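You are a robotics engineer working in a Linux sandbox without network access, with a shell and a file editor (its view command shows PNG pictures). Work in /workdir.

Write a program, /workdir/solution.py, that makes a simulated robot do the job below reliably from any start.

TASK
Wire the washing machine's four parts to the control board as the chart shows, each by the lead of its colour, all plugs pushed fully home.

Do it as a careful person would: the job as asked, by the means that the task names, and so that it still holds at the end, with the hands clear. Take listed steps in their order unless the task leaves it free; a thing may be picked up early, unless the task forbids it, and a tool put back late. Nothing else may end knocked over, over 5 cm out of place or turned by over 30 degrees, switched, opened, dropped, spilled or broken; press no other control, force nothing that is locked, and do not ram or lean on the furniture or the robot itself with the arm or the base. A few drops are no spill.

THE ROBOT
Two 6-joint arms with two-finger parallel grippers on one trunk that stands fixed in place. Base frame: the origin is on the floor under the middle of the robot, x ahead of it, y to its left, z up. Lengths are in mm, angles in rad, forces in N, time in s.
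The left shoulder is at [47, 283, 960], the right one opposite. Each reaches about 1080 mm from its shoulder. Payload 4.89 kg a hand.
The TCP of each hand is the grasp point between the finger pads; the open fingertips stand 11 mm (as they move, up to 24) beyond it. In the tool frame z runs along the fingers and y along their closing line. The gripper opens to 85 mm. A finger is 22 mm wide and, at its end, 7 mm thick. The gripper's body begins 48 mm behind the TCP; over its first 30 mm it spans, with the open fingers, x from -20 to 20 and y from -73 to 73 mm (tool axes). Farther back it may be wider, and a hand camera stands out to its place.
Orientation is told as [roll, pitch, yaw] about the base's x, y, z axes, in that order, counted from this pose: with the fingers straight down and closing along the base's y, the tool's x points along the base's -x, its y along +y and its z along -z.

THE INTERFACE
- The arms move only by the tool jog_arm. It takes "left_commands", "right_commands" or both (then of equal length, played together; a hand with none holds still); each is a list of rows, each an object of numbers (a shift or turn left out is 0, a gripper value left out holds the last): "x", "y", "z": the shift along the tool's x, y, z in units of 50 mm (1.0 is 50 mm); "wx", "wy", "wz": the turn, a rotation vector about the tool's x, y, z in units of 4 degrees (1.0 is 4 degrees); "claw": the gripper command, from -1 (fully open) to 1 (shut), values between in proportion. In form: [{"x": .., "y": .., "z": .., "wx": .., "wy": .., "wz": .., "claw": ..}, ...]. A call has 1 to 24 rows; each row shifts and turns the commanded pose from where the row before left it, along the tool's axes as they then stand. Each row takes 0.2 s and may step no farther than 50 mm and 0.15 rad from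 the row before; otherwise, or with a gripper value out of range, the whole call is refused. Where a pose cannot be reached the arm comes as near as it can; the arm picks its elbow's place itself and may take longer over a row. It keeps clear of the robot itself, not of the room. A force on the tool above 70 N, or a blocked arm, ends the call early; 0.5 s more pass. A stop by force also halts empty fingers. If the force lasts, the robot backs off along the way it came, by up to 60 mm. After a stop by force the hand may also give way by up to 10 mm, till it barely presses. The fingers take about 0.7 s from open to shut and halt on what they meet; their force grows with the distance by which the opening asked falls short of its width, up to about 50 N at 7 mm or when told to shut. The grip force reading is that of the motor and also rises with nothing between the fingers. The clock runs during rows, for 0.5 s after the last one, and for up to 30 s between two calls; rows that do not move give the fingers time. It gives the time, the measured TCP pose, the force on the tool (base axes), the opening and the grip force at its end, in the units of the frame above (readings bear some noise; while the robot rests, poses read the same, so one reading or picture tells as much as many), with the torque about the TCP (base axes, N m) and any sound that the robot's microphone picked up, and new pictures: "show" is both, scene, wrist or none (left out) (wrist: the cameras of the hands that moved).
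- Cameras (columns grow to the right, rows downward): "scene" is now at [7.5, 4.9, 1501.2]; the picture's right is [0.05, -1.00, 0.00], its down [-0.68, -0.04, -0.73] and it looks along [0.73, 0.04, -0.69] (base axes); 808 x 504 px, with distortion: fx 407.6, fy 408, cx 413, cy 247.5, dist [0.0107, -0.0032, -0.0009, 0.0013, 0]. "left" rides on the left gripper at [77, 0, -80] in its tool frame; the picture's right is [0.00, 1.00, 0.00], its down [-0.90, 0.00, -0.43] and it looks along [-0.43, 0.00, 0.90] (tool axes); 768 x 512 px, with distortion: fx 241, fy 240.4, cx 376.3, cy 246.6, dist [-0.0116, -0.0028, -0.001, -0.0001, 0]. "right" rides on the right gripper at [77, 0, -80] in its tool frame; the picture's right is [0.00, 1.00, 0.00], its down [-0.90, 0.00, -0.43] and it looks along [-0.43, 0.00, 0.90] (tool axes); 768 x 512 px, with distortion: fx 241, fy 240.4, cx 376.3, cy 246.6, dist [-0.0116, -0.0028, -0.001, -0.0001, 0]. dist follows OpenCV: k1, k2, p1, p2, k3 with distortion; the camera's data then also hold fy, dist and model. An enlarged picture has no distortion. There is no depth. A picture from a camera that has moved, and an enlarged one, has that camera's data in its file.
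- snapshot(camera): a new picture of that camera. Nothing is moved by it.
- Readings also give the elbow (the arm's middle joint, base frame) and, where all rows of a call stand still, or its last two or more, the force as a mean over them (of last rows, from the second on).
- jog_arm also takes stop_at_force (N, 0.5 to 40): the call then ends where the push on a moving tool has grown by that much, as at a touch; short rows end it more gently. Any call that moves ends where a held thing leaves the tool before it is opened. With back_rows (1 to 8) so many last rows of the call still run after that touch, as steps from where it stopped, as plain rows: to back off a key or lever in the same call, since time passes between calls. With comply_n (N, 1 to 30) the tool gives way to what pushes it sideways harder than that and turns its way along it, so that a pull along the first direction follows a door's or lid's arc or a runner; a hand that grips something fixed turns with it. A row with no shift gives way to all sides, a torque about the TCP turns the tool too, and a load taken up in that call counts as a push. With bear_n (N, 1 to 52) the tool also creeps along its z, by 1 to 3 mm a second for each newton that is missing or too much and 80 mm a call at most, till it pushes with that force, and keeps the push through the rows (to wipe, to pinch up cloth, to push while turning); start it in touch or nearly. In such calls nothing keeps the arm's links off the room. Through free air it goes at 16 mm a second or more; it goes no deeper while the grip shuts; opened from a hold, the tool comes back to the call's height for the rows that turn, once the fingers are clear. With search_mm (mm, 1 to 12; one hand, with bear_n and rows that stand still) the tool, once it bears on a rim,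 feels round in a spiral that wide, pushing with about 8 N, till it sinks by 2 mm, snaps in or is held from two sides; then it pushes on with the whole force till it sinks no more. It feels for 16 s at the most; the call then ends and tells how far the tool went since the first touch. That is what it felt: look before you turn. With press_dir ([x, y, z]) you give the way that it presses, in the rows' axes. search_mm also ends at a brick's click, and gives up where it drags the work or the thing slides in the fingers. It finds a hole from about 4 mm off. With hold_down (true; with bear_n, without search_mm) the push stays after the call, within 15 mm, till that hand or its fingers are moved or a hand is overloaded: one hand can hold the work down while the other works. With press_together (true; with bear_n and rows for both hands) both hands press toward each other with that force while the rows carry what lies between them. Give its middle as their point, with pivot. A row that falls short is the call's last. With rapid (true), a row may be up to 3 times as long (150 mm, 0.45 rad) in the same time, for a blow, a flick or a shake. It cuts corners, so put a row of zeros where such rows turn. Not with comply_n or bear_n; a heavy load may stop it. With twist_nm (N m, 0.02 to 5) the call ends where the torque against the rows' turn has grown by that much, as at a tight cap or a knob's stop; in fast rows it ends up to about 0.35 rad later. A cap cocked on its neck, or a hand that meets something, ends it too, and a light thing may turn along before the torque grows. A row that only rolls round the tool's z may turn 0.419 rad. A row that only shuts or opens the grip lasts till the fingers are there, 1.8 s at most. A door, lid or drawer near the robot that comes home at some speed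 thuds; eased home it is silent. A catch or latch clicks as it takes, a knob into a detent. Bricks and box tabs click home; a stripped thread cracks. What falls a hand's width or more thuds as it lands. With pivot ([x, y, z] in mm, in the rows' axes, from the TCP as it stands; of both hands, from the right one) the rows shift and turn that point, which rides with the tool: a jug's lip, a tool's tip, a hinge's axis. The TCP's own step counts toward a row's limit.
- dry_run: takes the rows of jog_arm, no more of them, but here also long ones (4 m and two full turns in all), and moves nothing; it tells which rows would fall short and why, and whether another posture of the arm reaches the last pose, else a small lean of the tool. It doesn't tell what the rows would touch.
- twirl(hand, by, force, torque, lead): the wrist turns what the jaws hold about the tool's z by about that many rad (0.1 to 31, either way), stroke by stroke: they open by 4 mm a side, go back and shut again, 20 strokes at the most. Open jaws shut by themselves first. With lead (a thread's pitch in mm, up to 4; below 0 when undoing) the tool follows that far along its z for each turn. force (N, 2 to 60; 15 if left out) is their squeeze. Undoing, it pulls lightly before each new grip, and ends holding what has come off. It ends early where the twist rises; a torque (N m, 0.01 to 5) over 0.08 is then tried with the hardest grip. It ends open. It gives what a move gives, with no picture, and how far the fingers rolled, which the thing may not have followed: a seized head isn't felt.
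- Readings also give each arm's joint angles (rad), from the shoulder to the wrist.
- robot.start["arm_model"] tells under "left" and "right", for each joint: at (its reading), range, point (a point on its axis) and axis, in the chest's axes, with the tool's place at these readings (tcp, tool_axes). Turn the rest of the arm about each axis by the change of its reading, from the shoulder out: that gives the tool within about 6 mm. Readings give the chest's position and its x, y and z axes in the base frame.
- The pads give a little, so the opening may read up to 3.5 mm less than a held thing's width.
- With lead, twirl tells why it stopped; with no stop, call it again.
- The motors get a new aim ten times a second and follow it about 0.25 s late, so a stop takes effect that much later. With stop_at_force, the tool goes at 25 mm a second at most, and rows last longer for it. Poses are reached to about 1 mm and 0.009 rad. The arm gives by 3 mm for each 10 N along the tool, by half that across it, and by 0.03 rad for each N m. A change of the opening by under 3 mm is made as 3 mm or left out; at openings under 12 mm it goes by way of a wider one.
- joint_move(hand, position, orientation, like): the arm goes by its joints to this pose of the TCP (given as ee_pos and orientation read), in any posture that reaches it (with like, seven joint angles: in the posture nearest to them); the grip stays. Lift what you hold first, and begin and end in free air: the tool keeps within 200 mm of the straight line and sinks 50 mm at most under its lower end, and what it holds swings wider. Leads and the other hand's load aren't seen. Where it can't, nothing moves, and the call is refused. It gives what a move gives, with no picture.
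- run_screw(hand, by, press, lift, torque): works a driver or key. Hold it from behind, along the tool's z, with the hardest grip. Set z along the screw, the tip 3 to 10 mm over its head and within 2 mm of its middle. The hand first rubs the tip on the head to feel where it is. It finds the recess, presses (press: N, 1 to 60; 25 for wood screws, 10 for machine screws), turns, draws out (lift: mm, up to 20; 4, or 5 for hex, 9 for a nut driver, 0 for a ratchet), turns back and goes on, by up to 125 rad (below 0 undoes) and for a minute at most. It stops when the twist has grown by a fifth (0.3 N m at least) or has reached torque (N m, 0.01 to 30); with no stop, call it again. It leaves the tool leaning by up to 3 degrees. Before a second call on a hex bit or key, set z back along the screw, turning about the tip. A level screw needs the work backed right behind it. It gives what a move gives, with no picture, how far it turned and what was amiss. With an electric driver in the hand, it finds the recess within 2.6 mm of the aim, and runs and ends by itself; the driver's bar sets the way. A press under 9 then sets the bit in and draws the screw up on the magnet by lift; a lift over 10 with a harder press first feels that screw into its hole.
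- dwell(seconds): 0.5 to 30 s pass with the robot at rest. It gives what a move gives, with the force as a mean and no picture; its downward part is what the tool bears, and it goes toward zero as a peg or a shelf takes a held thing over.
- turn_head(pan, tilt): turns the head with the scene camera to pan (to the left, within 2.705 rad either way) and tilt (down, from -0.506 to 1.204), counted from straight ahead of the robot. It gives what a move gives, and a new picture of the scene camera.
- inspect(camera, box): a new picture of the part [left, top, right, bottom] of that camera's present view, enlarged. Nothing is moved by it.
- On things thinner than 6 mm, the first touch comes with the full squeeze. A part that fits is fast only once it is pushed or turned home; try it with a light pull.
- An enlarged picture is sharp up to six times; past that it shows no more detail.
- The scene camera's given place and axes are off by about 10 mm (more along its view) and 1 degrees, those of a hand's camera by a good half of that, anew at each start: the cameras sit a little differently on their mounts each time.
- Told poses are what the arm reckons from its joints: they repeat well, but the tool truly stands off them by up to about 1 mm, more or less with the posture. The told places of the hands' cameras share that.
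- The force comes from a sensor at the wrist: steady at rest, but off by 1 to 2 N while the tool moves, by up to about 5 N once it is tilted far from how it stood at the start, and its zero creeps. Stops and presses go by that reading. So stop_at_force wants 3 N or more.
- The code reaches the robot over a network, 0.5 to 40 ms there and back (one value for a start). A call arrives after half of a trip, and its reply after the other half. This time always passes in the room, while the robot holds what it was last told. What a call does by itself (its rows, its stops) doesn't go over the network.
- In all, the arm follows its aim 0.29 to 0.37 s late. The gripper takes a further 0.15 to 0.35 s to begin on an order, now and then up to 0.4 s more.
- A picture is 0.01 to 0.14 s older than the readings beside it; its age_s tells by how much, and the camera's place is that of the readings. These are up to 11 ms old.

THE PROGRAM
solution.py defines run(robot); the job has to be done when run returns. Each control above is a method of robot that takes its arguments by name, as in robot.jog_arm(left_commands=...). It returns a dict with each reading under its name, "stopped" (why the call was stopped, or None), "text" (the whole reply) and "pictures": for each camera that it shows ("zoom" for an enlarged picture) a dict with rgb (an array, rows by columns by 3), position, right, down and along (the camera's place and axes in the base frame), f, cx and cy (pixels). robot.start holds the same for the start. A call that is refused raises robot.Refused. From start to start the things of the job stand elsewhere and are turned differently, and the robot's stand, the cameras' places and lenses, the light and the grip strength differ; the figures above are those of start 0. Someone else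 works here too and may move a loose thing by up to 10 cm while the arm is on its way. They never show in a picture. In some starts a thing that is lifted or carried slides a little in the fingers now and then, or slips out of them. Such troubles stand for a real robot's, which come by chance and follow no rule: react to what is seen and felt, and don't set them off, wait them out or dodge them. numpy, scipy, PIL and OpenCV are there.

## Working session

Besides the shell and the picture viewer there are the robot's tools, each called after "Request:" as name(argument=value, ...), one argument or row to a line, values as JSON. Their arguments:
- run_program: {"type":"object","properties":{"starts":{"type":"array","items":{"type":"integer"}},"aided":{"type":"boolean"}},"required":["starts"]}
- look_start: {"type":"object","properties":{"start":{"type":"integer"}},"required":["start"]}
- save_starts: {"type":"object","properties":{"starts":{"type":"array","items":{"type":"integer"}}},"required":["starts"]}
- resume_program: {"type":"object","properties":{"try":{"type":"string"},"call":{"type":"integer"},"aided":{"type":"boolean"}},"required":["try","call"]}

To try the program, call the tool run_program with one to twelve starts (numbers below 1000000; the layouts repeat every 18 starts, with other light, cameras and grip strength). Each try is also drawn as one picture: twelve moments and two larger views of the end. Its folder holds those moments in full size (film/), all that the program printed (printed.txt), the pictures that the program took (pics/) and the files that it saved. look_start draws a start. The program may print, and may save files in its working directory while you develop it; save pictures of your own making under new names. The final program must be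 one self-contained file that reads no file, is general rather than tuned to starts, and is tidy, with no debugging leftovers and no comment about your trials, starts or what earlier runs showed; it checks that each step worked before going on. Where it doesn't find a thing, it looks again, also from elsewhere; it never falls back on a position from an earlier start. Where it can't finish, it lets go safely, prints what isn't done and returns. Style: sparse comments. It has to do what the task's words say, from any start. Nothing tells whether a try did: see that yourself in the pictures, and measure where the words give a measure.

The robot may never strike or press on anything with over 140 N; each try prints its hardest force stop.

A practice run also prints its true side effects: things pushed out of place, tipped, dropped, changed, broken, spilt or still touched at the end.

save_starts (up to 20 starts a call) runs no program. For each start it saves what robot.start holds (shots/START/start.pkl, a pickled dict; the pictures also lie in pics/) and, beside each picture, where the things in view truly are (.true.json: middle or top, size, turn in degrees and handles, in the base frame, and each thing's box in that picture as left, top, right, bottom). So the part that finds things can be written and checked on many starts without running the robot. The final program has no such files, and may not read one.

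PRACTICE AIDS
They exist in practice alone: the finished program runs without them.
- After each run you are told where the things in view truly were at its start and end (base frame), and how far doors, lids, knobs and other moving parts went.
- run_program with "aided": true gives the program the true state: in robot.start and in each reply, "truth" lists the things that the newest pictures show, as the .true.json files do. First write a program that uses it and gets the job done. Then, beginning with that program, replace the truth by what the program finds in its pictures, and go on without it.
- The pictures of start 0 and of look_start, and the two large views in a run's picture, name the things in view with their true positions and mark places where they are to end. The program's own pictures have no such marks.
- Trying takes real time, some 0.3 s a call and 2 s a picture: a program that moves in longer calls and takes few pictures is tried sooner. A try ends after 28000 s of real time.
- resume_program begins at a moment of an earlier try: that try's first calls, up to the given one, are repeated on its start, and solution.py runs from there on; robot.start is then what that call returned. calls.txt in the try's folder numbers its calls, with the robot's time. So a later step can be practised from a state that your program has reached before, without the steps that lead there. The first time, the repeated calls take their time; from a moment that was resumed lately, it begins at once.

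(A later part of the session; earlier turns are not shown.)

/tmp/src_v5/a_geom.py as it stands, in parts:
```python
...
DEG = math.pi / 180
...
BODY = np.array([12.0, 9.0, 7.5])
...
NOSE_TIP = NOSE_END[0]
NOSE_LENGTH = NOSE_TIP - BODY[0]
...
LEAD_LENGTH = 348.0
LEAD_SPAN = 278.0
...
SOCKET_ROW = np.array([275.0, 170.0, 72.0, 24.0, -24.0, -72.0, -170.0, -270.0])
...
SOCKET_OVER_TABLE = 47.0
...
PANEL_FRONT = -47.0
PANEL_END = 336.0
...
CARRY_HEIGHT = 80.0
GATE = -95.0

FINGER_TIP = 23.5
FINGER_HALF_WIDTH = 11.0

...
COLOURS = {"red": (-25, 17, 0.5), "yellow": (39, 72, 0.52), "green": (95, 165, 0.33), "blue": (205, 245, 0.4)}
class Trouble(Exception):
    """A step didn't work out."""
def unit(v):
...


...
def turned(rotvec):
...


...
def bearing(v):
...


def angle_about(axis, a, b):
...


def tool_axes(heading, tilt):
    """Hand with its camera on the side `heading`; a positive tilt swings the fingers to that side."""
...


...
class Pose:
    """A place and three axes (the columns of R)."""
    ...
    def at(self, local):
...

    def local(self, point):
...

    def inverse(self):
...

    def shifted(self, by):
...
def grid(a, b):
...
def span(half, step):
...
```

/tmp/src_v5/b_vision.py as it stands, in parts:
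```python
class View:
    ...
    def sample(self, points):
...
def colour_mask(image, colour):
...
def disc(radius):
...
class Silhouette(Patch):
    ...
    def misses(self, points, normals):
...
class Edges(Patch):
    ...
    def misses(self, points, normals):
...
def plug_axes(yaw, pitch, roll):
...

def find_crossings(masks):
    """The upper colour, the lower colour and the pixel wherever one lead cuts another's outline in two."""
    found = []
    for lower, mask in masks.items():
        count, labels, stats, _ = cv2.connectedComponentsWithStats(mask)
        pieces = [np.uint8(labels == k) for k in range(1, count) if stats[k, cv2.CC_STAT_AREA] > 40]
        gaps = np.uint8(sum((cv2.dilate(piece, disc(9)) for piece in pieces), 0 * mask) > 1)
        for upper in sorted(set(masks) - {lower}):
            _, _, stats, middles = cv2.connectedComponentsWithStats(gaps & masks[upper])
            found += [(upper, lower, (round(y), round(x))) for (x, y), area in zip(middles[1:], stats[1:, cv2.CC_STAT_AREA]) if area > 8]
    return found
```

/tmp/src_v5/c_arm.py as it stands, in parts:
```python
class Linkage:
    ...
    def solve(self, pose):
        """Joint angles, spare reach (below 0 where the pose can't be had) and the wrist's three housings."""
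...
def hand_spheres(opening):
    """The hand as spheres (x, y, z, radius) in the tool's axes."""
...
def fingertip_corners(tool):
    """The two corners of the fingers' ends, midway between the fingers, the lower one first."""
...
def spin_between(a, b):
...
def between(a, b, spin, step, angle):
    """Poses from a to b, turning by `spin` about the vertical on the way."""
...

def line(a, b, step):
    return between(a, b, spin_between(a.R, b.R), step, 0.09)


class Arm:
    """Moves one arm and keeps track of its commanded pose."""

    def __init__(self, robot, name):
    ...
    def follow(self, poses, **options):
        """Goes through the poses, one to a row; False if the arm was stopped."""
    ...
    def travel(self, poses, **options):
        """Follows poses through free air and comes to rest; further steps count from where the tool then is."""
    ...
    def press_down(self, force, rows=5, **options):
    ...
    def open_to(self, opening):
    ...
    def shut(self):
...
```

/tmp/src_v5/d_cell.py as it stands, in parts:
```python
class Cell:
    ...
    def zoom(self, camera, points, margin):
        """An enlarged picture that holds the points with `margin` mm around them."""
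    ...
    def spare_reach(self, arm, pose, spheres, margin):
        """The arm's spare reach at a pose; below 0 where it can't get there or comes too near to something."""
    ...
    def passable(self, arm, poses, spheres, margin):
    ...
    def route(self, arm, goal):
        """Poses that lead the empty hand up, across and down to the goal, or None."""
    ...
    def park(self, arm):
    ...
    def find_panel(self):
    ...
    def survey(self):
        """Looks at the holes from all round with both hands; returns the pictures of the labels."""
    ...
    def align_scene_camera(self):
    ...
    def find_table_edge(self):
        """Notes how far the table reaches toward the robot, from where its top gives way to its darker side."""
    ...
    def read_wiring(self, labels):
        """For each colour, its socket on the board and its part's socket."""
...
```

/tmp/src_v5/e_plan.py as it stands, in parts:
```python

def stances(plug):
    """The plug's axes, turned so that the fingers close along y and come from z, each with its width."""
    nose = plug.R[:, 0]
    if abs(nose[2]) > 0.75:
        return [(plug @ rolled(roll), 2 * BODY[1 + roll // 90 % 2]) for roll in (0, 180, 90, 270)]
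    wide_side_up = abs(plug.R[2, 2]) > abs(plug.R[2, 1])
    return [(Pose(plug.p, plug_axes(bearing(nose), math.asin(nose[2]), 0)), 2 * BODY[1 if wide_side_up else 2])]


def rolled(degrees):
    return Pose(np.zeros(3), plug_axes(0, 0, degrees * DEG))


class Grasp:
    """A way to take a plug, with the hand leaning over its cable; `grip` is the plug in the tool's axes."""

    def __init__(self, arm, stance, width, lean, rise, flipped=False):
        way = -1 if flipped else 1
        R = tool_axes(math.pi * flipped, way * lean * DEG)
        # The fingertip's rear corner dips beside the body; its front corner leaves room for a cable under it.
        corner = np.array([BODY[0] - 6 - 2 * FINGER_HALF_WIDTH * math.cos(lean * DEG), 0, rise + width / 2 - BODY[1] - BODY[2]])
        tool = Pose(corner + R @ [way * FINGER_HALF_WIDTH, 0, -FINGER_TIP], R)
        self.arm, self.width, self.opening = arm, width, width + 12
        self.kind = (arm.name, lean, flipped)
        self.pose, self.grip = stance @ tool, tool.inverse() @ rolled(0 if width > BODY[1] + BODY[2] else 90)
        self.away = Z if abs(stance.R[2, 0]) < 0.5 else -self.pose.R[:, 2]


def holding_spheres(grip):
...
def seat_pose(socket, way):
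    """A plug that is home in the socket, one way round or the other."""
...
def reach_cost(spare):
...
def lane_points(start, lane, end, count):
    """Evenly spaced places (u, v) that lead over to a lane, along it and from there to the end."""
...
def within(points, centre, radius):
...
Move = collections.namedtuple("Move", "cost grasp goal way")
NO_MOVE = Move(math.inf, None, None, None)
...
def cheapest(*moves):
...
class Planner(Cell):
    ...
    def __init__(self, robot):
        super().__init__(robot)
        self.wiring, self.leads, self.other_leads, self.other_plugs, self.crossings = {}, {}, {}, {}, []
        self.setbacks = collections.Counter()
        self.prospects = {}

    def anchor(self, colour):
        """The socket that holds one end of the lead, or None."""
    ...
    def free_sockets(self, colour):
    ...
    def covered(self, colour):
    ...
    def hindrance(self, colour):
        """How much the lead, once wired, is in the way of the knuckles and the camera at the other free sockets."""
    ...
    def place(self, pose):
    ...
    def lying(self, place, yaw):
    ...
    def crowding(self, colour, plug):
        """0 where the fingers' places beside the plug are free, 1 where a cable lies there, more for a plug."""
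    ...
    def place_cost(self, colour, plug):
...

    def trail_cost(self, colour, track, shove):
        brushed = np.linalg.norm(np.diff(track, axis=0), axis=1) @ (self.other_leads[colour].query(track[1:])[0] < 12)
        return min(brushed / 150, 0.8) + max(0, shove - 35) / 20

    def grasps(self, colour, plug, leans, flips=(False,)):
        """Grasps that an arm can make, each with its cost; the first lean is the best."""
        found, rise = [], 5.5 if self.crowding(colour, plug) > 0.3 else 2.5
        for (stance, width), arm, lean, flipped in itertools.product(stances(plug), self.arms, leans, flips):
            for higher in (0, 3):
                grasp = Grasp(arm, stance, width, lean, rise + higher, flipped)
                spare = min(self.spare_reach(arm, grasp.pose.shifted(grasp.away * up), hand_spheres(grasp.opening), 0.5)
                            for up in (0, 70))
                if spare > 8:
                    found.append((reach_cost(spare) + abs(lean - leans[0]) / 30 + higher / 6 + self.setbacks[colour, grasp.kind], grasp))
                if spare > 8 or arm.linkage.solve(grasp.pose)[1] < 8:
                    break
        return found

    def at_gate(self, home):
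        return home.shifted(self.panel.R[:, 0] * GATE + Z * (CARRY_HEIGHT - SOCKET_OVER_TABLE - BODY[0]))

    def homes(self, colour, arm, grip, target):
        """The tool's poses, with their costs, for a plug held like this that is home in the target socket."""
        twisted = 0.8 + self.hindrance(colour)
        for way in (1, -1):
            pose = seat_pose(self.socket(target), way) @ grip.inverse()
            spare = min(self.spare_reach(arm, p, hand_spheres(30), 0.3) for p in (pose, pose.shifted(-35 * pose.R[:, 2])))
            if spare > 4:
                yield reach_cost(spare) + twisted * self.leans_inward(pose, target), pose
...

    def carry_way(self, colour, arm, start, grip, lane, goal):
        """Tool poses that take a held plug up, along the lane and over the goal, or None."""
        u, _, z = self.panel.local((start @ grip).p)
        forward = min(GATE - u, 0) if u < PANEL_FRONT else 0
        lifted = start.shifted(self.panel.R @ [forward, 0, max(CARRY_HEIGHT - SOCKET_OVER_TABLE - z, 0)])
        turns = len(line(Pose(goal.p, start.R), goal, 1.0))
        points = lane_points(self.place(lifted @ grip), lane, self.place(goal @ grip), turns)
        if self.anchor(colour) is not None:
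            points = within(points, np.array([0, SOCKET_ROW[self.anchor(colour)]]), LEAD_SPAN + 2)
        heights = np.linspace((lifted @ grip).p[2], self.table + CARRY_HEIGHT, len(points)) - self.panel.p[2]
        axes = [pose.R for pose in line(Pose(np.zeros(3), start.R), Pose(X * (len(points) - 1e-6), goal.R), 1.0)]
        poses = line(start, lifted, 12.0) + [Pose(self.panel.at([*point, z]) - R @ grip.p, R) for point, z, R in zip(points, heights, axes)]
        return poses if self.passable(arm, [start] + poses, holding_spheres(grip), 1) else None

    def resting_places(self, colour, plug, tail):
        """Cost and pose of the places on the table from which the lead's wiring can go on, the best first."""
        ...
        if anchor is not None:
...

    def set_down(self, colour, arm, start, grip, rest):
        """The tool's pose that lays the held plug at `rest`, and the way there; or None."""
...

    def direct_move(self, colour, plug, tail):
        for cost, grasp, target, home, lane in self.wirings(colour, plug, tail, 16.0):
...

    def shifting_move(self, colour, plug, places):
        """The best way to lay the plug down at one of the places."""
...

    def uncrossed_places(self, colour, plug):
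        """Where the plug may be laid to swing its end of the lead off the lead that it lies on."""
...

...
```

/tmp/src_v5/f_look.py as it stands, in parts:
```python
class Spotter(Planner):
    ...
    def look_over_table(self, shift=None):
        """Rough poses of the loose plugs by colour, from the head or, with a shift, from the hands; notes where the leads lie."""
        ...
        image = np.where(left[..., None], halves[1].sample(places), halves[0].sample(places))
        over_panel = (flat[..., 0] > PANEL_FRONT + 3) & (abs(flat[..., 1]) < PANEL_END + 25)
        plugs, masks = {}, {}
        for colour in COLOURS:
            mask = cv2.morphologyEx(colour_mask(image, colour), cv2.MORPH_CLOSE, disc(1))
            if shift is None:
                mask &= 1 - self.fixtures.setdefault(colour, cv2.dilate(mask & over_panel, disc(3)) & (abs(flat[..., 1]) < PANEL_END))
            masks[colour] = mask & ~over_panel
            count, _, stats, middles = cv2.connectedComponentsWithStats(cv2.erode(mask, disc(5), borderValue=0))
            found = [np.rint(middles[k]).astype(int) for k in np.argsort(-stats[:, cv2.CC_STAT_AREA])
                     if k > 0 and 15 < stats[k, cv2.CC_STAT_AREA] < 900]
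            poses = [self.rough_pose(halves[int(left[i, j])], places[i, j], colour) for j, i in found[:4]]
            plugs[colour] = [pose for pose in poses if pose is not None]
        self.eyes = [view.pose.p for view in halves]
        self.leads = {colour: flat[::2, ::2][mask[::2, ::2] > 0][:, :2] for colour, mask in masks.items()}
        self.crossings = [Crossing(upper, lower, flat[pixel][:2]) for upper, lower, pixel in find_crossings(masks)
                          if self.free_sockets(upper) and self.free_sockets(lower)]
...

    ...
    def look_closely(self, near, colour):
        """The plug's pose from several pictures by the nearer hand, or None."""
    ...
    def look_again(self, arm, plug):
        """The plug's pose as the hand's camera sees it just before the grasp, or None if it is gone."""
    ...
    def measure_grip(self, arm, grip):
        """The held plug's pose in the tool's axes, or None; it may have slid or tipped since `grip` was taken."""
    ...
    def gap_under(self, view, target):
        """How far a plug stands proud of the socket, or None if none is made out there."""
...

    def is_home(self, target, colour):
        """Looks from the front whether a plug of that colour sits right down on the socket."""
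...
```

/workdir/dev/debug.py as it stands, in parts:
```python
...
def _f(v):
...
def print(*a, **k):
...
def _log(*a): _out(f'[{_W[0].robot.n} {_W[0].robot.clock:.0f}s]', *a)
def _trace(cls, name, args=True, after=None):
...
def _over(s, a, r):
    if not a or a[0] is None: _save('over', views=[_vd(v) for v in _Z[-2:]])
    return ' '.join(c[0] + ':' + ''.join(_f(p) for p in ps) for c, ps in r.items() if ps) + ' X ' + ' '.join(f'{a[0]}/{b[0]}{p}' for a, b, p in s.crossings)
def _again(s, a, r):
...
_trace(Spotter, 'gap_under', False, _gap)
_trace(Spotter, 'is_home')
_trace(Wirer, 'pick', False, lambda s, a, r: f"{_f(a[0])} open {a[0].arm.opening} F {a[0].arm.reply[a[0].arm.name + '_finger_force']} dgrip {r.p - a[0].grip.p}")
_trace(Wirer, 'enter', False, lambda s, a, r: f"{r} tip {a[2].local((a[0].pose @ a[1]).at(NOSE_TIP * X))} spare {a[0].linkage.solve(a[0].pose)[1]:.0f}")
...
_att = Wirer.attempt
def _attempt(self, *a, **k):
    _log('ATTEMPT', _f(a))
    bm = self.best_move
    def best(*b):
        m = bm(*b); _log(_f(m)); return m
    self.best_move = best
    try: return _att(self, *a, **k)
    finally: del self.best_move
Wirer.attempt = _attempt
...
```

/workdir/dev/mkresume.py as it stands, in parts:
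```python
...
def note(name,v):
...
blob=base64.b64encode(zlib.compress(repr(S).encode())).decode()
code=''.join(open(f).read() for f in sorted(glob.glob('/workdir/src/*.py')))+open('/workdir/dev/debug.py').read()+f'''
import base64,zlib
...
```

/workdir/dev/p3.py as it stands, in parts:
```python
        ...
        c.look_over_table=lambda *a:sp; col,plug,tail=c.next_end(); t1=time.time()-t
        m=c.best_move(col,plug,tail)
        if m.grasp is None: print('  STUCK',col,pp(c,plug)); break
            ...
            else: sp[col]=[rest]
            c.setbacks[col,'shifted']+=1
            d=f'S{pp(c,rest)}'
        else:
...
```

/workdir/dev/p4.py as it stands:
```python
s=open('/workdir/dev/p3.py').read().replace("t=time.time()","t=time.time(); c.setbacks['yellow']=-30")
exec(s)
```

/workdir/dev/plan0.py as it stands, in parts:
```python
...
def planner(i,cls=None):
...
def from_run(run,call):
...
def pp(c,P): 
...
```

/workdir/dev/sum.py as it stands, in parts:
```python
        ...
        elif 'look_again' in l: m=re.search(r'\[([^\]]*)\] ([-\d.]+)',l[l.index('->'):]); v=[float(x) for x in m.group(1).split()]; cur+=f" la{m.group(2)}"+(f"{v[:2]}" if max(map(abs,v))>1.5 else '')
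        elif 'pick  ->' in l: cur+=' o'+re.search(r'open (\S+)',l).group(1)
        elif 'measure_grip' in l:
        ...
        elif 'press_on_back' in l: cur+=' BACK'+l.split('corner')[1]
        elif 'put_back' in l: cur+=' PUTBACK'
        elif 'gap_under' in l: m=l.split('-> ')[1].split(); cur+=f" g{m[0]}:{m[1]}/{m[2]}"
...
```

```bash
cd /workdir && python3 - <<'E'
import re
def sub(path, old, new, count=1):
    s=open(path).read(); assert s.count(old)>=1, (path, old[:60]); open(path,'w').write(s.replace(old,new,count))
def cut(path, start, end, new):
    s=open(path).read(); i=s.index(start); j=len(s) if end is None else s.index(end,i+1); open(path,'w').write(s[:i]+new+s[j:])

sub('src/a_geom.py','''GATE = -95.0
''','''GATE = -95.0
# Held this high, a lead hangs free.
HOIST_HEIGHT = 380.0
''')

cut('src/b_vision.py','def find_crossings(masks):',None,'''def find_crossings(masks):
    """The upper colour, the lower colour and the pixel wherever one lead cuts another's outline in two."""
    found, widened = [], {colour: cv2.dilate(mask, disc(2)) > 0 for colour, mask in masks.items()}
    for lower, mask in masks.items():
        count, labels, stats, _ = cv2.connectedComponentsWithStats(mask)
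        pieces = [np.argwhere(labels == k) for k in range(1, count) if stats[k, cv2.CC_STAT_AREA] > 30]
        for a, b in itertools.combinations(pieces, 2):
            gaps, nearest = cKDTree(b).query(a)
            bridge = np.rint(np.linspace(a[gaps.argmin()], b[nearest[gaps.argmin()]], 20)).astype(int)
            for upper in sorted(set(masks) - {lower}):
                hidden = bridge[widened[upper][tuple(bridge.T)]]
                if gaps.min() < 65 and len(hidden) > 7:
                    found.append((upper, lower, tuple(hidden[len(hidden) // 2])))
    return found
''')

sub('src/c_arm.py','''def line(a, b, step):
    return between(a, b, spin_between(a.R, b.R), step, 0.09)
''','''def line(a, b, step):
    return between(a, b, spin_between(a.R, b.R), step, 0.09)


def through(corners, step):
    return [pose for a, b in zip(corners, corners[1:]) for pose in line(a, b, step)]
''')

P='src/e_plan.py'
cut(P,'def stances(plug):','class Grasp:','''def rolled(degrees):
    return Pose(np.zeros(3), plug_axes(0, 0, degrees * DEG))


def stance_of(plug):
    """The plug's axes, turned so that the fingers close along y and come from z, and its width between them."""
    nose = plug.R[:, 0]
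    upright = abs(nose[2]) > 0.75
    roll = max((0, 90, 180, 270), key=lambda roll: (plug @ rolled(roll)).R[:, 2] @ (-X if upright else Z))
    stance = plug @ rolled(roll)
    if not upright:
        # The closing fingers turn a plug straight by this much.
        stance = stance @ rolled(np.clip(angle_about(nose, stance.R[:, 2], Z) / DEG, -22, 22))
    return stance, 2 * BODY[2 if roll % 180 else 1]


''')
sub(P,'''        self.wiring, self.leads, self.other_leads, self.other_plugs, self.crossings = {}, {}, {}, {}, []
        self.setbacks = collections.Counter()
        self.prospects = {}
''','''        self.wiring, self.leads, self.other_leads, self.other_plugs, self.crossings = {}, {}, {}, {}, []
        self.on_panel, self.prospects = {}, {}
        self.setbacks = collections.Counter()
''')
cut(P,'    def trail_cost(','    def at_gate(','''    def trail_cost(self, colour, track, shove):
        """A plug that is dragged along pushes other leads about, and hooks those that its own lead crosses."""
        steps = np.linalg.norm(np.diff(track, axis=0), axis=1)
        brushed = steps @ (self.other_leads[colour].query(track[1:])[0] < 12)
        hooks = any(colour in crossing[:2] and steps.sum() > np.linalg.norm(crossing.place - track[0]) for crossing in self.crossings)
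        return min(brushed / 150, 0.8) + 1.5 * hooks + max(0, shove - 35) / 20

    def grasps(self, colour, plug, leans, flips=(False,)):
        """Grasps that an arm can make, each with its cost; the first lean is the best."""
        found, rise = [], 5.5 if self.crowding(colour, plug) > 0.3 else 2.5
        stance, width = stance_of(plug)
        for arm, lean, flipped in itertools.product(self.arms, leans, flips):
            for higher in (0, 3, 6):
                grasp = Grasp(arm, stance, width, lean, rise + higher, flipped)
                spare = min(self.spare_reach(arm, grasp.pose.shifted(grasp.away * up), hand_spheres(grasp.opening), 0.5)
                            for up in (0, 70))
                if spare > 8:
                    found.append((reach_cost(spare) + abs(lean - leans[0]) / 30 + higher / 6 + self.setbacks[colour, grasp.kind], grasp))
                if spare > 8 or rise + higher > 8 or arm.linkage.solve(grasp.pose)[1] < 8:
                    break
        return found

    def front_grasps(self, socket, gap):
        """Grasps on a plug that stands in its socket, the best first; from the front the hand keeps clear of the arches."""
        options = self.grasps(self.plugged[socket], seat_pose(self.socket(socket), 1).shifted(Z * gap), (35, 45, 28, 55))
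        return [grasp for _, grasp in sorted(options, key=lambda option: option[0] - option[1].arm.side * option[1].pose.p[1] / 500)]

''')
cut(P,'    def carry_way(','    def resting_places(','''    def lifted(self, start, grip):
        """The tool's pose once the held plug is up and away from the panel."""
        u, v, z = self.panel.local((start @ grip).p)
        forward = min(GATE - u, 0) if u < PANEL_FRONT or abs(v) < PANEL_END else 0
        up = start.shifted(Z * max(CARRY_HEIGHT - SOCKET_OVER_TABLE - z, 0))
        return [start] + [up] * (u > PANEL_FRONT) + [up.shifted(self.panel.R[:, 0] * forward)]

    def carry_way(self, colour, arm, start, grip, lane, goal):
        """Tool poses that take a held plug up, along the lane and over the goal, or None."""
        lift = through(self.lifted(start, grip), 12.0)
        turns = len(line(Pose(goal.p, start.R), goal, 1.0))
        points = lane_points(self.place(lift[-1] @ grip), lane, self.place(goal @ grip), turns)
        if self.anchor(colour) is not None:
            points = within(points, np.array([0, SOCKET_ROW[self.anchor(colour)]]), LEAD_SPAN + 2)
        heights = np.linspace((lift[-1] @ grip).p[2], self.table + CARRY_HEIGHT, len(points)) - self.panel.p[2]
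        axes = [pose.R for pose in line(Pose(np.zeros(3), start.R), Pose(X * (len(points) - 1e-6), goal.R), 1.0)]
        poses = lift + [Pose(self.panel.at([*point, z]) - R @ grip.p, R) for point, z, R in zip(points, heights, axes)]
        return poses if self.passable(arm, [start] + poses, holding_spheres(grip), 1) else None

    def hoist_way(self, colour, arm, start, grip, lane, goal):
        """Tool poses that lift a lead off the panel till it hangs free and lay it out straight, or None."""
        def outstretched(R, tilt):
            return turned(-self.panel.R[:, 1] * max(tilt - math.asin(R[:, 2] @ self.panel.R[:, 0]), 0)) @ R

        corners, nose = self.lifted(start, grip), (goal @ grip).R[:, 0]
        foot = goal.p - nose * HOIST_HEIGHT
        rising = foot + (corners[-1].p - foot) * [0.7, 0.7, 0] + Z * 0.7 * HOIST_HEIGHT
        for tilt in np.array([0, 25, 50]) * DEG:
            up = [Pose(place, outstretched(start.R, tilt)) for place in (rising, foot + Z * HOIST_HEIGHT)]
            down = [Pose(foot + HOIST_HEIGHT * (Z * math.cos(a) + nose * math.sin(a)), outstretched(goal.R, tilt * math.cos(a)))
                    for a in np.linspace(0, 80 * DEG, 5)]
            poses = through(corners + up + down, 25.0)
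            if self.passable(arm, [start] + poses, holding_spheres(grip), 1):
                return poses
        return None

''')
cut(P,'    def set_down(','    def direct_move(','''    def set_down(self, colour, arm, start, grip, rest, find_way):
        """The tool's pose that lays the held plug at `rest`, and the way there; or None."""
        for roll in (0, 180, 90, 270):
            pose = (rest @ rolled(roll) @ grip.inverse()).shifted(Z * (2.5 if roll % 180 else 1.0))
            if pose.R[2, 2] < -0.3 and abs(pose.R[2, 1]) < 0.2 and self.spare_reach(arm, pose, hand_spheres(32), -1) > 8:
                way = find_way(colour, arm, start, grip, self.place(rest)[0], pose)
                if way:
                    return pose, way
        return None

''')
cut(P,'    def shifting_move(',None,'''    def shifting_move(self, colour, plug, places, find_way):
        """The best way to lay the plug down at one of the places."""
        grasps = self.grasps(colour, plug, (15, 0, 35, 55), (False, True))
        for (cost, grasp), (extra, rest) in sorted(itertools.product(grasps, places), key=lambda pair: pair[0][0] + pair[1][0]):
            landing = self.set_down(colour, grasp.arm, grasp.pose, grasp.grip, rest, find_way)
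            if landing:
                return Move(self.crowding(colour, plug) + cost + extra, grasp, *landing)
        return NO_MOVE

    def laid_out_places(self, colour, plug):
        """Cost and pose of the places for a plug whose lead has been hoisted off the panel."""
        found, foot = [], self.on_panel.get(colour, self.place(plug)[1])
        for lane, way in itertools.product((-115, -155), (1, -1)):
            rest = self.lying((lane, foot + way * HOIST_HEIGHT), way * 90 * DEG)
            lead = np.linspace((lane, foot), self.place(rest), 30)
            found.append((self.place_cost(colour, rest) + (self.other_leads[colour].query(lead)[0] < 20).mean()
                          + max(0, abs(lead[-1, 1]) - 440) / 40 - rest.R[:, 0] @ plug.R[:, 0] / 2, rest))
        return [option for option in found if option[0] < 8]

    def uncrossed_places(self, colour, plug):
        """Cost and pose of the places that swing this end of the lead off another lead that it lies on."""
        own = [(np.linalg.norm(crossing.place - self.place(plug)), crossing.upper) for crossing in self.crossings if colour in crossing[:2]]
        if not own or min(own)[1] != colour or min(own)[0] > 240:
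            return []
        length = max(min(own)[0] + 70, 180)
        distances = np.linalg.norm(self.leads[colour] - self.place(plug), axis=1)
        pivot = self.leads[colour][np.argmin(abs(distances - length))]
        end = np.vstack([self.leads[colour][distances < length - 40], self.place(plug)]) - pivot
        found = []
        for swing in span(40 * DEG, 4 * DEG):
            swung = pivot + end @ turned(Z * swing)[:2, :2].T
            rest = self.lying(swung[-1], bearing(self.panel.R.T @ plug.R[:, 0]) + swing)
            apart = self.other_leads[colour].query(swung)[0]
            if apart.min() > 5:
                found.append((self.place_cost(colour, rest) + max(0, 1 - apart.min() / 20) + abs(swing), rest))
        return found

    def best_move(self, colour, plug, tail):
        """A lead that lies under another waits if it can, since it would take the other along onto the board."""
        if tail is not None and colour in self.on_panel:
            return self.shifting_move(colour, plug, self.laid_out_places(colour, plug), self.hoist_way)
        move = self.direct_move(colour, plug, tail)
        if move.cost > 1.8:
            shift = self.shifting_move(colour, plug, self.resting_places(colour, plug, tail), self.carry_way)
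            move = cheapest(move, shift._replace(cost=shift.cost + 1.3 + 0.5 * self.setbacks[colour, "shifted"] ** 2))
        return move._replace(cost=move.cost + 1.5 * self.hindrance(colour) + 12 * self.covered(colour))

    def uncrossing_move(self, colour, plug):
        move = self.shifting_move(colour, plug, self.uncrossed_places(colour, plug), self.carry_way)
        return move._replace(cost=move.cost + 3 * self.setbacks[colour, "uncrossed"])
''')

F='src/f_look.py'
cut(F,'        over_panel = (flat[..., 0] > PANEL_FRONT + 3)','            count, _, stats, middles','''        over_panel = (flat[..., 0] > PANEL_FRONT + 3) & (abs(flat[..., 1]) < PANEL_END + 25)
        among_sockets = (abs(flat[..., 0] - 50) < 60) & (abs(flat[..., 1]) < PANEL_END - 20)
        plugs, masks = {}, {}
        for colour in COLOURS:
            mask = cv2.morphologyEx(colour_mask(image, colour), cv2.MORPH_CLOSE, disc(1))
            masks[colour] = mask & ~over_panel
            if shift is None:
                mask &= 1 - self.fixtures.setdefault(colour, cv2.dilate(mask & over_panel, disc(3)) & (abs(flat[..., 1]) < PANEL_END))
                strewn = flat[(cv2.morphologyEx(mask, cv2.MORPH_OPEN, disc(1)) & among_sockets) > 0]
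                self.on_panel.pop(colour, None)
                if len(strewn) > 250:
                    self.on_panel[colour] = strewn[:, 1].mean()
            else:
                mask = masks[colour]
''')
cut(F,'    def is_home(',None,'''    def gap_at(self, target):
        """Looks from the front how far the socket's plug stands proud; None if there is none of its colour."""
        middle = self.holes[target] + Z * BODY[0]
        arm = max(self.arms, key=lambda a: a.side * middle[1])
        self.use(arm)
        for aside in (0, 45, -45):
            pose = Pose(middle + self.panel.R @ [-85, aside, 35], self.panel.R @ tool_axes(math.pi, -35 * DEG))
            if self.route(arm, pose) is not None:
                self.fly(arm, pose)
                view = self.zoom(arm.name, middle, 30)
                gap = self.gap_under(view, target)
                face = middle + Z * (gap or 0) + (grid(span(7, 1), span(5, 1))[..., ::-1] - X * BODY[1]) @ self.panel.R.T
                if gap is not None and colour_mask(view.sample(face), self.plugged[target]).mean() > 0.4:
                    return gap
        return None
''')
E
cat > src/g_job.py <<'E'


class Handler(Spotter):
    """Picks the plugs up, carries them to their sockets and pushes them home."""

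    def __init__(self, robot):
        super().__init__(robot)
        self.misses, self.doubtful = [], set()

    def close_on(self, grasp, pose, colour):
        """Takes the open hand the last bit of the way and shuts it; returns the plug's pose in the tool's axes."""
        arm = grasp.arm
        arm.follow(line(arm.aim, pose.shifted(grasp.away * 20), 8.0))
        arm.follow(line(arm.aim, pose, 3.0), stop_at_force=7)
        if np.linalg.norm(arm.pose.p - pose.p) > 3 or abs(arm.shut() - grasp.width) > 1.4:
            width = arm.opening
            self.let_go(arm, grasp.opening, grasp.away * 45)
            raise Trouble(f"no clean grip on the {colour} plug (opening {width:.0f} mm)")
        arm.heard_snap = False
        grip = arm.pose.inverse() @ pose @ grasp.grip
        return Pose(grip.p * [1, 0, 1], grasp.grip.R)

    def approach(self, grasp):
        self.use(grasp.arm)
        grasp.arm.open_to(grasp.opening)
        self.fly(grasp.arm, grasp.pose.shifted(grasp.away * 70), grasp.pose.shifted(grasp.away * 32))

    def pick(self, grasp, plug, colour):
        self.approach(grasp)
        seen = self.look_again(grasp.arm, plug)
        if seen is None:
            self.misses.append(plug.p)
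            raise Trouble(f"the {colour} plug isn't where it was")
        return self.close_on(grasp, seen @ plug.inverse() @ grasp.pose, colour)

    def let_go(self, arm, opening, away):
        arm.open_to(opening)
        arm.travel(line(arm.aim, arm.aim.shifted(away), 10.0))

    def carry(self, arm, poses):
        went = arm.travel(poses, stop_at_force=18)
        if not arm.holds_plug:
            raise Trouble("the plug has slipped out of the fingers")
        if not went:
            raise Trouble(f"the {arm.name} arm was stopped: {arm.reply['stopped']}")

    def lay_down(self, arm, pose, way):
        self.carry(arm, way + line(way[-1], pose.shifted(Z * 16), 12.0))
        arm.follow(line(arm.aim, pose, 3.0), stop_at_force=6)
        self.let_go(arm, arm.opening + 12, Z * 50)

    def put_back(self, arm, grip, colour, tail):
        """Lays a plug that couldn't go in on the table in front of the panel."""
        held = arm.aim @ grip
        fallback = [(0, self.lying((-120, self.place(held)[1]), yaw * DEG)) for yaw in range(0, 360, 30)]
        for _, rest in self.resting_places(colour, held, tail) + fallback:
            landing = self.set_down(colour, arm, arm.aim, grip, rest, self.carry_way)
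            if landing:
                return self.lay_down(arm, *landing)

    def enter(self, arm, grip, socket):
        """Comes in low from the front and lowers the nose into the hole, feeling for it if need be."""
        def nose():
            return socket.local((arm.pose @ grip).at(NOSE_TIP * X))

        home = max((seat_pose(socket, way) @ grip.inverse() for way in (1, -1)), key=lambda pose: np.trace(pose.R.T @ arm.aim.R))
        if self.spare_reach(arm, home, hand_spheres(30), -1.5) < 1:
            return False
        gate, over = self.at_gate(home), home.shifted(Z * (NOSE_LENGTH + 4))
        arm.follow(line(arm.aim, over.shifted(socket.R[:, 0] * (GATE + 20)), 8.0))
        if arm.follow(line(arm.aim, over, 5.0), stop_at_force=12):
            arm.follow(line(arm.aim, home.shifted(Z * (NOSE_LENGTH - 11)), 1.5), stop_at_force=12)
            if nose()[2] > -4.4 and arm.holds_plug:
                arm.press_down(20, 3, search_mm=5)
            if nose()[2] < -4.4 and np.linalg.norm(nose()[:2]) < 7 and arm.holds_plug:
                return True
        up = arm.aim.shifted(Z * max(gate.p[2] - arm.aim.p[2], 0))
        self.carry(arm, line(arm.aim, up, 5.0) + line(up, gate, 10.0))
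        return False

    def way_out(self, arm, start, front):
        """Corners of a way toward the robot that sinks as soon as there is room, and goes up only at its end."""
        corners, spheres = [start], hand_spheres(arm.opening)
        while self.place(corners[-1])[0] > front:
            lower = corners[-1].shifted(self.panel.R @ [-3, 0, -10])
            roomy = self.spare_reach(arm, lower, spheres, 8) > 2 and self.spare_reach(arm, lower.shifted(-Z * 20), spheres, 0.1) > 2
            corners.append(lower if roomy else corners[-1].shifted(self.panel.R[:, 0] * -10))
        return corners + [corners[-1].shifted(Z * (self.table + 170 - corners[-1].p[2]))]

    def withdraw(self, arm):
        """Takes the empty hand out from the sockets; straight up, a knuckle would hook the leads that arch over it."""
        for rise, force, front in ((0, 6, -135), (24, 6, -175), (-12, 7, -175), (24, 9, -210), (20, 14, -210), (20, 20, -210)):
            step = arm.aim.shifted(Z * rise * (self.place(arm.aim)[0] > PANEL_FRONT))
            poses = through([arm.aim] + self.way_out(arm, step, front), 15.0)
            if self.passable(arm, [arm.aim] + poses, hand_spheres(arm.opening), -3):
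                if arm.travel(poses, stop_at_force=force):
                    return
                self.doubtful.update(self.plugged if force > 7 else ())

    def leave_plug(self, arm, socket):
        """Lets go of a seated plug, draws the fingers past its side and takes the hand out."""
        start, outward = arm.aim, unit(-arm.aim.R[:, 2] * [1, 1, 0])
        lower, upper = fingertip_corners(start) - socket.p
        clear = start.shifted(outward * (BODY[2] + 3 - upper @ outward) + Z * max(20 - lower[2], 0))
        arm.open_to(27)
        arm.travel(through([start] + [clear.shifted(self.panel.R[:, 0] * u) for u in (-2, -30)], 5.0), stop_at_force=8)
        self.withdraw(arm)

    def press_on_back(self, arm, socket):
        """Pushes with the fingertips on the plug's back, astride its sleeve, so that nothing can slide."""
        above = arm.aim.shifted(socket.p + Z * (2 * BODY[0] + NOSE_LENGTH) - fingertip_corners(arm.aim)[0])
        arm.open_to(24)
        if arm.travel(line(arm.aim, above, 4.0), stop_at_force=12):
            arm.open_to(8)
            arm.press_down(36, 8)
            if not arm.heard_snap:
                arm.press_down(52)
            arm.press_down(2, 3)

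    def push_home(self, arm, target):
        """Pushes straight down, harder each time, till the plug snaps; then lets go and draws back to the front."""
        for force in (30, 38):
            arm.press_down(force)
            if arm.heard_snap or arm.reply["stopped"]:
                break
        arm.press_down(2, 3)
        if not arm.heard_snap:
            self.press_on_back(arm, self.socket(target))
        if not arm.heard_snap:
            self.doubtful.add(target)
        self.leave_plug(arm, self.socket(target))

    def plug_in(self, move, grip, colour, tail):
        arm = move.grasp.arm
        self.carry(arm, move.way)
        for _ in range(2):
            measured = self.measure_grip(arm, grip)
            if measured is not None and self.enter(arm, measured, self.socket(move.goal)):
                self.note(move.goal, colour)
                return self.push_home(arm, move.goal)
        self.put_back(arm, grip, colour, tail)
        raise Trouble(f"the {colour} plug hasn't found its socket")

    def press_again(self, socket, gap):
        self.setbacks[socket] += 1
        self.doubtful.add(socket)
        for grasp in self.front_grasps(socket, gap)[:1]:
            self.approach(grasp)
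            self.close_on(grasp, grasp.pose, self.plugged[socket])
            self.push_home(grasp.arm, socket)

    def unplug(self, colour):
        """Frees a lead whose loose plug can't be got at: pulls its other plug out and hoists the lead by that."""
        socket = self.anchor(colour)
        self.doubtful.add(socket)
        places = sorted(self.laid_out_places(colour, seat_pose(self.socket(socket), 1)), key=lambda option: option[0])
        for (_, rest), grasp in itertools.product(places, self.front_grasps(socket, 0)):
            arm, out = grasp.arm, grasp.pose.shifted(Z * 35)
            self.note(socket, None)
            landing = self.set_down(colour, arm, out, grasp.grip, rest, self.hoist_way)
            self.note(socket, colour)
            if landing:
                self.approach(grasp)
                self.close_on(grasp, grasp.pose, colour)
                if not arm.travel(line(arm.aim, out, 3.0)) or not arm.holds_plug:
                    raise Trouble(f"the {colour} plug doesn't come out")
                self.note(socket, None)
                return self.lay_down(arm, *landing)
        raise Trouble(f"the {colour} lead can't be freed")

    def stand_clear(self):
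        """Sets down whatever a hand holds and takes both hands away."""
        for arm in self.arms:
            try:
                if arm.opening < 22:
                    if arm.holds_plug:
                        arm.travel(line(arm.aim, arm.aim.shifted(Z * (self.table + 30 - arm.aim.p[2])), 10.0), stop_at_force=6)
                    arm.open_to(30)
                if self.wiring and self.place(arm.aim)[0] > PANEL_FRONT and arm.aim.p[2] < self.table + 150:
                    self.withdraw(arm)
                self.park(arm)
            except (Trouble, self.robot.Refused) as trouble:
                print(trouble)


class Wirer(Handler):
    """Decides what to do next till every plug is seen to be home."""

    def __init__(self, robot):
        super().__init__(robot)
        self.in_hand = None

    def prepare(self):
        for arm in self.arms:
            self.park(arm)
        self.find_panel()
        labels = self.survey()
        self.align_scene_camera()
        self.find_table_edge()
        self.wiring = self.read_wiring(labels)

    def missed(self, spot):
        return sum(np.linalg.norm(spot.p - place) < 25 for place in self.misses)

    def ends(self, colour, spots):
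        """Each loose plug of the lead that is worth a try, with its other loose plug or with None."""
        def tail(spot):
            unseen = spot @ Pose(-X * LEAD_LENGTH, turned(Z * math.pi))
            return next((s for s in spots if s is not spot), unseen) if self.anchor(colour) is None else None

        return [(colour, spot, tail(spot)) for spot in spots if self.missed(spot) < 2]

    def standing_in(self, plug, colour):
        """The free socket of its own that the plug stands in, or None."""
        return next((k for k in self.free_sockets(colour) if plug.R[2, 0] < -0.85 and np.linalg.norm(plug.p - self.holes[k]) < 25), None)

    def choose_move(self, colour, plug, tail):
        """The best move for this end, and whether it only takes the lead off another."""
        move = self.best_move(colour, plug, tail)
        if tail is None or colour in self.on_panel or (colour == self.in_hand and not self.covered(colour)):
            return move, False
        swing = self.uncrossing_move(colour, plug)
        return cheapest(move, swing), swing.cost < move.cost

    def urgency(self, colour, spot, tail):
        """The lower, the sooner this end is gone for."""
        doubt = 5 * self.missed(spot) + self.setbacks[colour] / 2
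        if self.standing_in(spot, colour) is not None:
            return doubt - 1
        return doubt + min(self.choose_move(colour, spot, tail)[0].cost, 40)

    def next_end(self):
        """The end to go for. A lead that has fallen on the panel comes first, and one that is begun is finished."""
        left = [colour for colour in COLOURS if self.free_sockets(colour)]
        for shift in (None, 0, 110, -80):
            spots = self.look_over_table(shift)
            patient = [c for c in left if self.setbacks[c] < 6]
            strewn = [c for c in patient if c in self.on_panel and self.anchor(c) is None and self.ends(c, spots[c])]
            begun = [c for c in patient if (self.anchor(c) is not None or c == self.in_hand) and not self.covered(c)]
            ends = [end for colour in strewn or begun or left for end in self.ends(colour, spots[colour])]
            if ends:
                return ends[0] if len(ends) == 1 else min(ends, key=lambda end: self.urgency(*end))
            stuck = [c for c in begun or left if self.anchor(c) is not None]
            if stuck and shift is not None:
                return stuck[0], None, None
        self.in_hand = None
        self.misses.clear()
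        self.setbacks["lost"] += 1
        raise Trouble("no loose plug is in sight")

    def attempt(self, colour, spot, tail):
        """One go at a loose plug: into its socket if it can, else to a better place."""
        socket = self.standing_in(spot, colour)
        if socket is not None:
            self.misses.append(spot.p)
            self.doubtful.add(socket)
            return self.note(socket, colour)
        plug = self.look_closely(spot.p, colour)
        if plug is None:
            self.misses.append(spot.p)
            raise Trouble(f"the {colour} plug can't be made out")
        move, uncrossing = self.choose_move(colour, plug, tail)
        if move.grasp is None:
            self.misses += [spot.p] * 2
            raise Trouble(f"the {colour} plug can't be reached")
        self.setbacks[colour, move.grasp.kind] += 0.6
        grip = self.pick(move.grasp, plug, colour)
        self.in_hand = None if uncrossing or (tail is not None and colour in self.on_panel) else colour
        if isinstance(move.goal, Pose):
            self.setbacks[colour, "uncrossed" if uncrossing else "shifted"] += 1
            self.lay_down(move.grasp.arm, move.goal, move.way)
        else:
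            self.plug_in(move, grip, colour, tail)
        self.setbacks[colour, move.grasp.kind] -= 0.6

    def check_plugs(self):
        """Looks at the doubtful plugs and presses those again that stand higher than the rest."""
        gaps = {k: self.gap_at(k) for k in sorted(self.doubtful) if k in self.plugged}
        usual = np.median([min(gap, 0.8) for gap in gaps.values() if gap is not None] + [0.4])
        proud = {k: gap for k, gap in gaps.items() if gap is not None and gap > usual + (0.75 if self.setbacks[k] < 2 else 1.5)}
        self.doubtful = set(proud)
        for k in [k for k, gap in gaps.items() if gap is None]:
            print(f"the {self.plugged[k]} plug isn't in its socket")
            self.note(k, None)
        for k, gap in proud.items():
            self.press_again(k, gap)

    def advance(self):
        if not self.wiring:
            self.prepare()
        elif self.doubtful:
            self.check_plugs()
        else:
            colour, spot, tail = self.next_end()
            self.setbacks[colour] += 1
            if spot is None:
                self.unplug(colour)
                self.misses.clear()
            else:
                self.attempt(colour, spot, tail)
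                self.setbacks[colour] -= 1

    def undone(self):
        return [c for c in COLOURS if not self.wiring or self.free_sockets(c) or self.doubtful & set(self.wiring[c])]

    def wire(self):
        for _ in range(50):
            if not self.undone() or self.setbacks["lost"] > 2:
                break
            try:
                self.advance()
            except (Trouble, self.robot.Refused) as trouble:
                print(trouble)
                self.stand_clear()
        self.stand_clear()
        print(f"not wired: {', '.join(self.undone())}" if self.undone() else "all four leads are wired")


def run(robot):
    Wirer(robot).wire()
E
python3 - <<'E'
def sub(path, old, new, count=1):
    s=open(path).read(); assert s.count(old)>=1, (path, old[:60]); open(path,'w').write(s.replace(old,new,count))
sub('/workdir/src/g_job.py','''    def close_on(self''','''    def note(self, socket, colour):
        """Keeps track of which sockets hold a plug; once all do, all are looked at."""
        self.plugged[socket] = colour
        self.plugged = {k: c for k, c in self.plugged.items() if c is not None}
        self.prospects.clear()
        if len(self.plugged) == len(SOCKET_ROW):
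            self.doubtful.update(self.plugged)

    def close_on(self''')
D='/workdir/dev/debug.py'
sub(D,"_trace(Spotter, 'is_home')\n","_trace(Wirer, 'press_again')\n_trace(Wirer, 'unplug')\n")
sub(D,"_trace(Wirer, 'pick', False,","_trace(Wirer, 'close_on', False,")
sub(D,"""    bm = self.best_move
    def best(*b):
        m = bm(*b); _log(_f(m)); return m
    self.best_move = best
    try: return _att(self, *a, **k)
    finally: del self.best_move""","""    bm = self.choose_move
    def best(*b):
        m = bm(*b); _log(_f(m[0]._replace(cost=m[0].cost))[:-1] + (' UNCROSS' if m[1] else ' HOIST' if b[2] is not None and b[0] in self.on_panel else '') + ')'); return m
    self.choose_move = best
    try: return _att(self, *a, **k)
    finally: del self.choose_move""")
sub(D,"for a, b, p in s.crossings)","for a, b, p in s.crossings) + f' P {[(c[0], round(v)) for c, v in s.on_panel.items() if s.free_sockets(c)]}'")
S='/workdir/dev/sum.py'
sub(S,"'pick  ->' in l","'pick  ->' in l or 'close_on  ->' in l")
sub(S,"        elif 'put_back' in l","        elif ' unplug ' in l: cur+=' UNPLUG'\n        elif ' press_again ' in l: cur+=' AGAIN'\n        elif 'put_back' in l")
sub('/workdir/dev/p3.py',"m=c.best_move(col,plug,tail)","m,unc=c.choose_move(col,plug,tail); c.in_hand=None if unc else col")
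sub('/workdir/dev/p3.py',"c.setbacks[col,'shifted']+=1\n            d=f'S{pp(c,rest)}'","c.setbacks[col,'uncrossed' if unc else 'shifted']+=1\n            d=f'{\"U\" if unc else \"S\"}{pp(c,rest)}'")
E
./build.sh; cat > dev/c2.py <<'E'
exec(open('/workdir/dev/plan0.py').read())
def show(i,c,sp):
    if c.crossings: print(i,[(a[0],b[0],p.round().tolist()) for a,b,p in c.crossings])
    for col in COLOURS:
        for s in sp[col]:
            for cost,rest in sorted(c.uncrossed_places(col,s),key=lambda o:o[0])[:1]: print('    ',col,pp(c,s),'->',pp(c,rest),round(cost,1))
for i in range(18):
    c=planner(i); show(i,c,c.look_over_table())
for run,call in (('020_start20',191),('020_start20',218),('018_start0',135),('018_start0',59),('020_start22',58),('020_start22',77)):
    show((run,call),*from_run(run,call))
E
python3 dev/c2.py
```

```text
0 [('b', 'g', [-92.0, 217.0])]
     blue (-72,134,-88) -> (-171,146,-120) 1.1
2 [('b', 'g', [-186.0, 81.0]), ('g', 'b', [-179.0, 265.0]), ('g', 'b', [-172.0, 347.0])]
     green (-186,342,88) -> (-124,336,68) 0.3
     blue (-193,80,-95) -> (-218,83,-103) 4.8
3 [('y', 'r', [-153.0, -112.0]), ('y', 'r', [-147.0, -206.0]), ('y', 'r', [-138.0, -285.0])]
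     yellow (-78,-457,-76) -> (29,-398,-48) 0.5
     yellow (-166,-121,104) -> (-104,-125,84) 0.5
4 [('g', 'b', [-127.0, 258.0])]
     green (-128,316,91) -> (-45,291,63) 3.5
6 [('b', 'g', [-124.0, 97.0])]
     blue (-138,100,-90) -> (-163,101,-98) 0.1
11 [('y', 'r', [-129.0, -261.0]), ('b', 'g', [-167.0, 161.0])]
     yellow (-69,-433,-73) -> (-155,-446,-93) 1.1
     yellow (-176,-98,98) -> (-77,-96,74) 2.6
     blue (-166,69,-98) -> (-227,82,-118) 6.3
15 [('y', 'r', [-129.0, -207.0]), ('r', 'y', [-141.0, -268.0])]
     red (-107,-372,-76) -> (5,-322,-36) 3.9
     yellow (-138,-107,88) -> (-67,-130,64) 2.7
('020_start20', 191) [('g', 'y', [-161.0, -188.0]), ('g', 'b', [-171.0, -147.0])]
     green (-181,-138,113) -> (-107,-139,89) 0.4
('020_start20', 218) [('g', 'y', [-134.0, -62.0]), ('g', 'b', [-134.0, -64.0])]
     green (-145,-53,113) -> (-83,-59,93) 1.3
('018_start0', 135) [('b', 'g', [-98.0, -76.0])]
     blue (-90,-103,-72) -> (-140,-108,-88) 1.9
('018_start0', 59) [('r', 'g', [-122.0, 146.0]), ('b', 'g', [-91.0, 217.0])]
     red (-160,281,100) -> (-268,239,132) 9.8
     red (-123,-63,-89) -> (-256,-42,-117) 8.1
     blue (-72,134,-88) -> (36,193,-48) 4.4
('020_start22', 58) [('g', 'r', [-83.0, -108.0]), ('g', 'r', [-82.0, -89.0]), ('y', 'r', [-84.0, -89.0]), ('g', 'r', [-78.0, -104.0]), ('g', 'b', [-116.0, 14.0])]
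     yellow (-170,-135,104) -> (-194,-142,112) 2.7
     green (-99,-320,-88) -> (80,-249,-48) 3.9
     green (-127,24,115) -> (-65,21,95) 3.3
('020_start22', 77) [('g', 'y', [-145.0, -215.0]), ('g', 'b', [-132.0, -55.0]), ('g', 'b', [-130.0, -77.0]), ('g', 'b', [-126.0, -56.0])]
```

```bash
cd /workdir && python3 - <<'E'
def sub(path, old, new, count=1):
    s=open(path).read(); assert s.count(old)>=1, (path, old[:60]); open(path,'w').write(s.replace(old,new,count))
sub('src/g_job.py','''grasp.pose.shifted(Z * 35)
            self.note(socket, None)
            landing = self.set_down(colour, arm, out, grasp.grip, rest, self.hoist_way)
            self.note(socket, colour)
''','''grasp.pose.shifted(Z * 52)
            landing = self.set_down(colour, arm, out, grasp.grip, rest, self.hoist_way)
''')
E
cat > dev/u1.py <<'E'
exec(open('/workdir/dev/plan0.py').read())
for i in (0,1):
    c=planner(i); c.look_over_table()
    for k in range(8):
        c.plugged={j:next(n for n,p in c.wiring.items() if j in p) for j in range(8)}; col=c.plugged[k]; del c.plugged[sum(c.wiring[col])-k]
        c.on_panel={col:SOCKET_ROW[list(c.wiring[col])].mean()}
        gs=c.front_grasps(k,0); res=None; t=time.time()
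        places = sorted(c.laid_out_places(col, seat_pose(c.socket(k), 1)), key=lambda option: option[0])
        for (_, rest), g in itertools.product(places, gs):
            l=c.set_down(col,g.arm,g.pose.shifted(Z*52),g.grip,rest,c.hoist_way)
            if l: res=(g.kind,pp(c,rest),len(l[1])); break
        print(i,k,len(gs),gs[0].kind,res,round(time.time()-t,1))
for run,call in (('020_start20',244),('020_start20',337),('020_start26',247),('020_start26',343),('018_start0',164)):
    c,sp=from_run(run,call); c.look_over_table=lambda *a:sp
    col,p,t=c.next_end(); m,u=c.choose_move(col,p,t); print(run,call,c.on_panel.keys(),col,pp(c,p),round(m.cost,1),m.grasp and (m.grasp.kind,pp(c,m.goal@m.grasp.grip)))
E
python3 dev/u1.py; (python3 dev/p3.py 0 2 3 4 > /tmp/p1.txt & python3 dev/p3.py 11 15 6 8 > /tmp/p2.txt; wait; cat /tmp/p1.txt /tmp/p2.txt | sed 's/([^)]*)//g')
```

```text
== 0 [839.  40.] 
== 11 [840. -10.] Traceback (most recent call last):
  File "/workdir/dev/u1.py", line 10, in <module>
    l=c.set_down(col,g.arm,g.pose.shifted(Z*52),g.grip,rest,c.hoist_way)
  File "<string>", line 283, in set_down
  File "<string>", line 240, in hoist_way
  File "<string>", line 221, in lifted
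TypeError: can't multiply sequence by non-int of type 'numpy.bool'
Traceback (most recent call last):
  File "/workdir/dev/p3.py", line 13, in <module>
    c.look_over_table=lambda *a:sp; col,plug,tail=c.next_end(); t1=time.time()-t
                                                  ~~~~~~~~~~^^
  File "<string>", line 248, in next_end
  File "<string>", line 248, in <lambda>
  File "<string>", line 236, in urgency
  File "<string>", line 225, in choose_move
  File "<string>", line 338, in best_move
  File "<string>", line 299, in shifting_move
  File "<string>", line 283, in set_down
  File "<string>", line 225, in carry_way
  File "<string>", line 221, in lifted
TypeError: can't multiply sequence by non-int of type 'numpy.bool'
Traceback (most recent call last):
  File "/workdir/dev/p3.py", line 13, in <module>
    c.look_over_table=lambda *a:sp; col,plug,tail=c.next_end(); t1=time.time()-t
                                                  ~~~~~~~~~~^^
  File "<string>", line 248, in next_end
  File "<string>", line 248, in <lambda>
  File "<string>", line 236, in urgency
  File "<string>", line 225, in choose_move
  File "<string>", line 338, in best_move
  File "<string>", line 299, in shifting_move
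  File "<string>", line 283, in set_down
  File "<string>", line 225, in carry_way
  File "<string>", line 221, in lifted
TypeError: can't multiply sequence by non-int of type 'numpy.bool'
```

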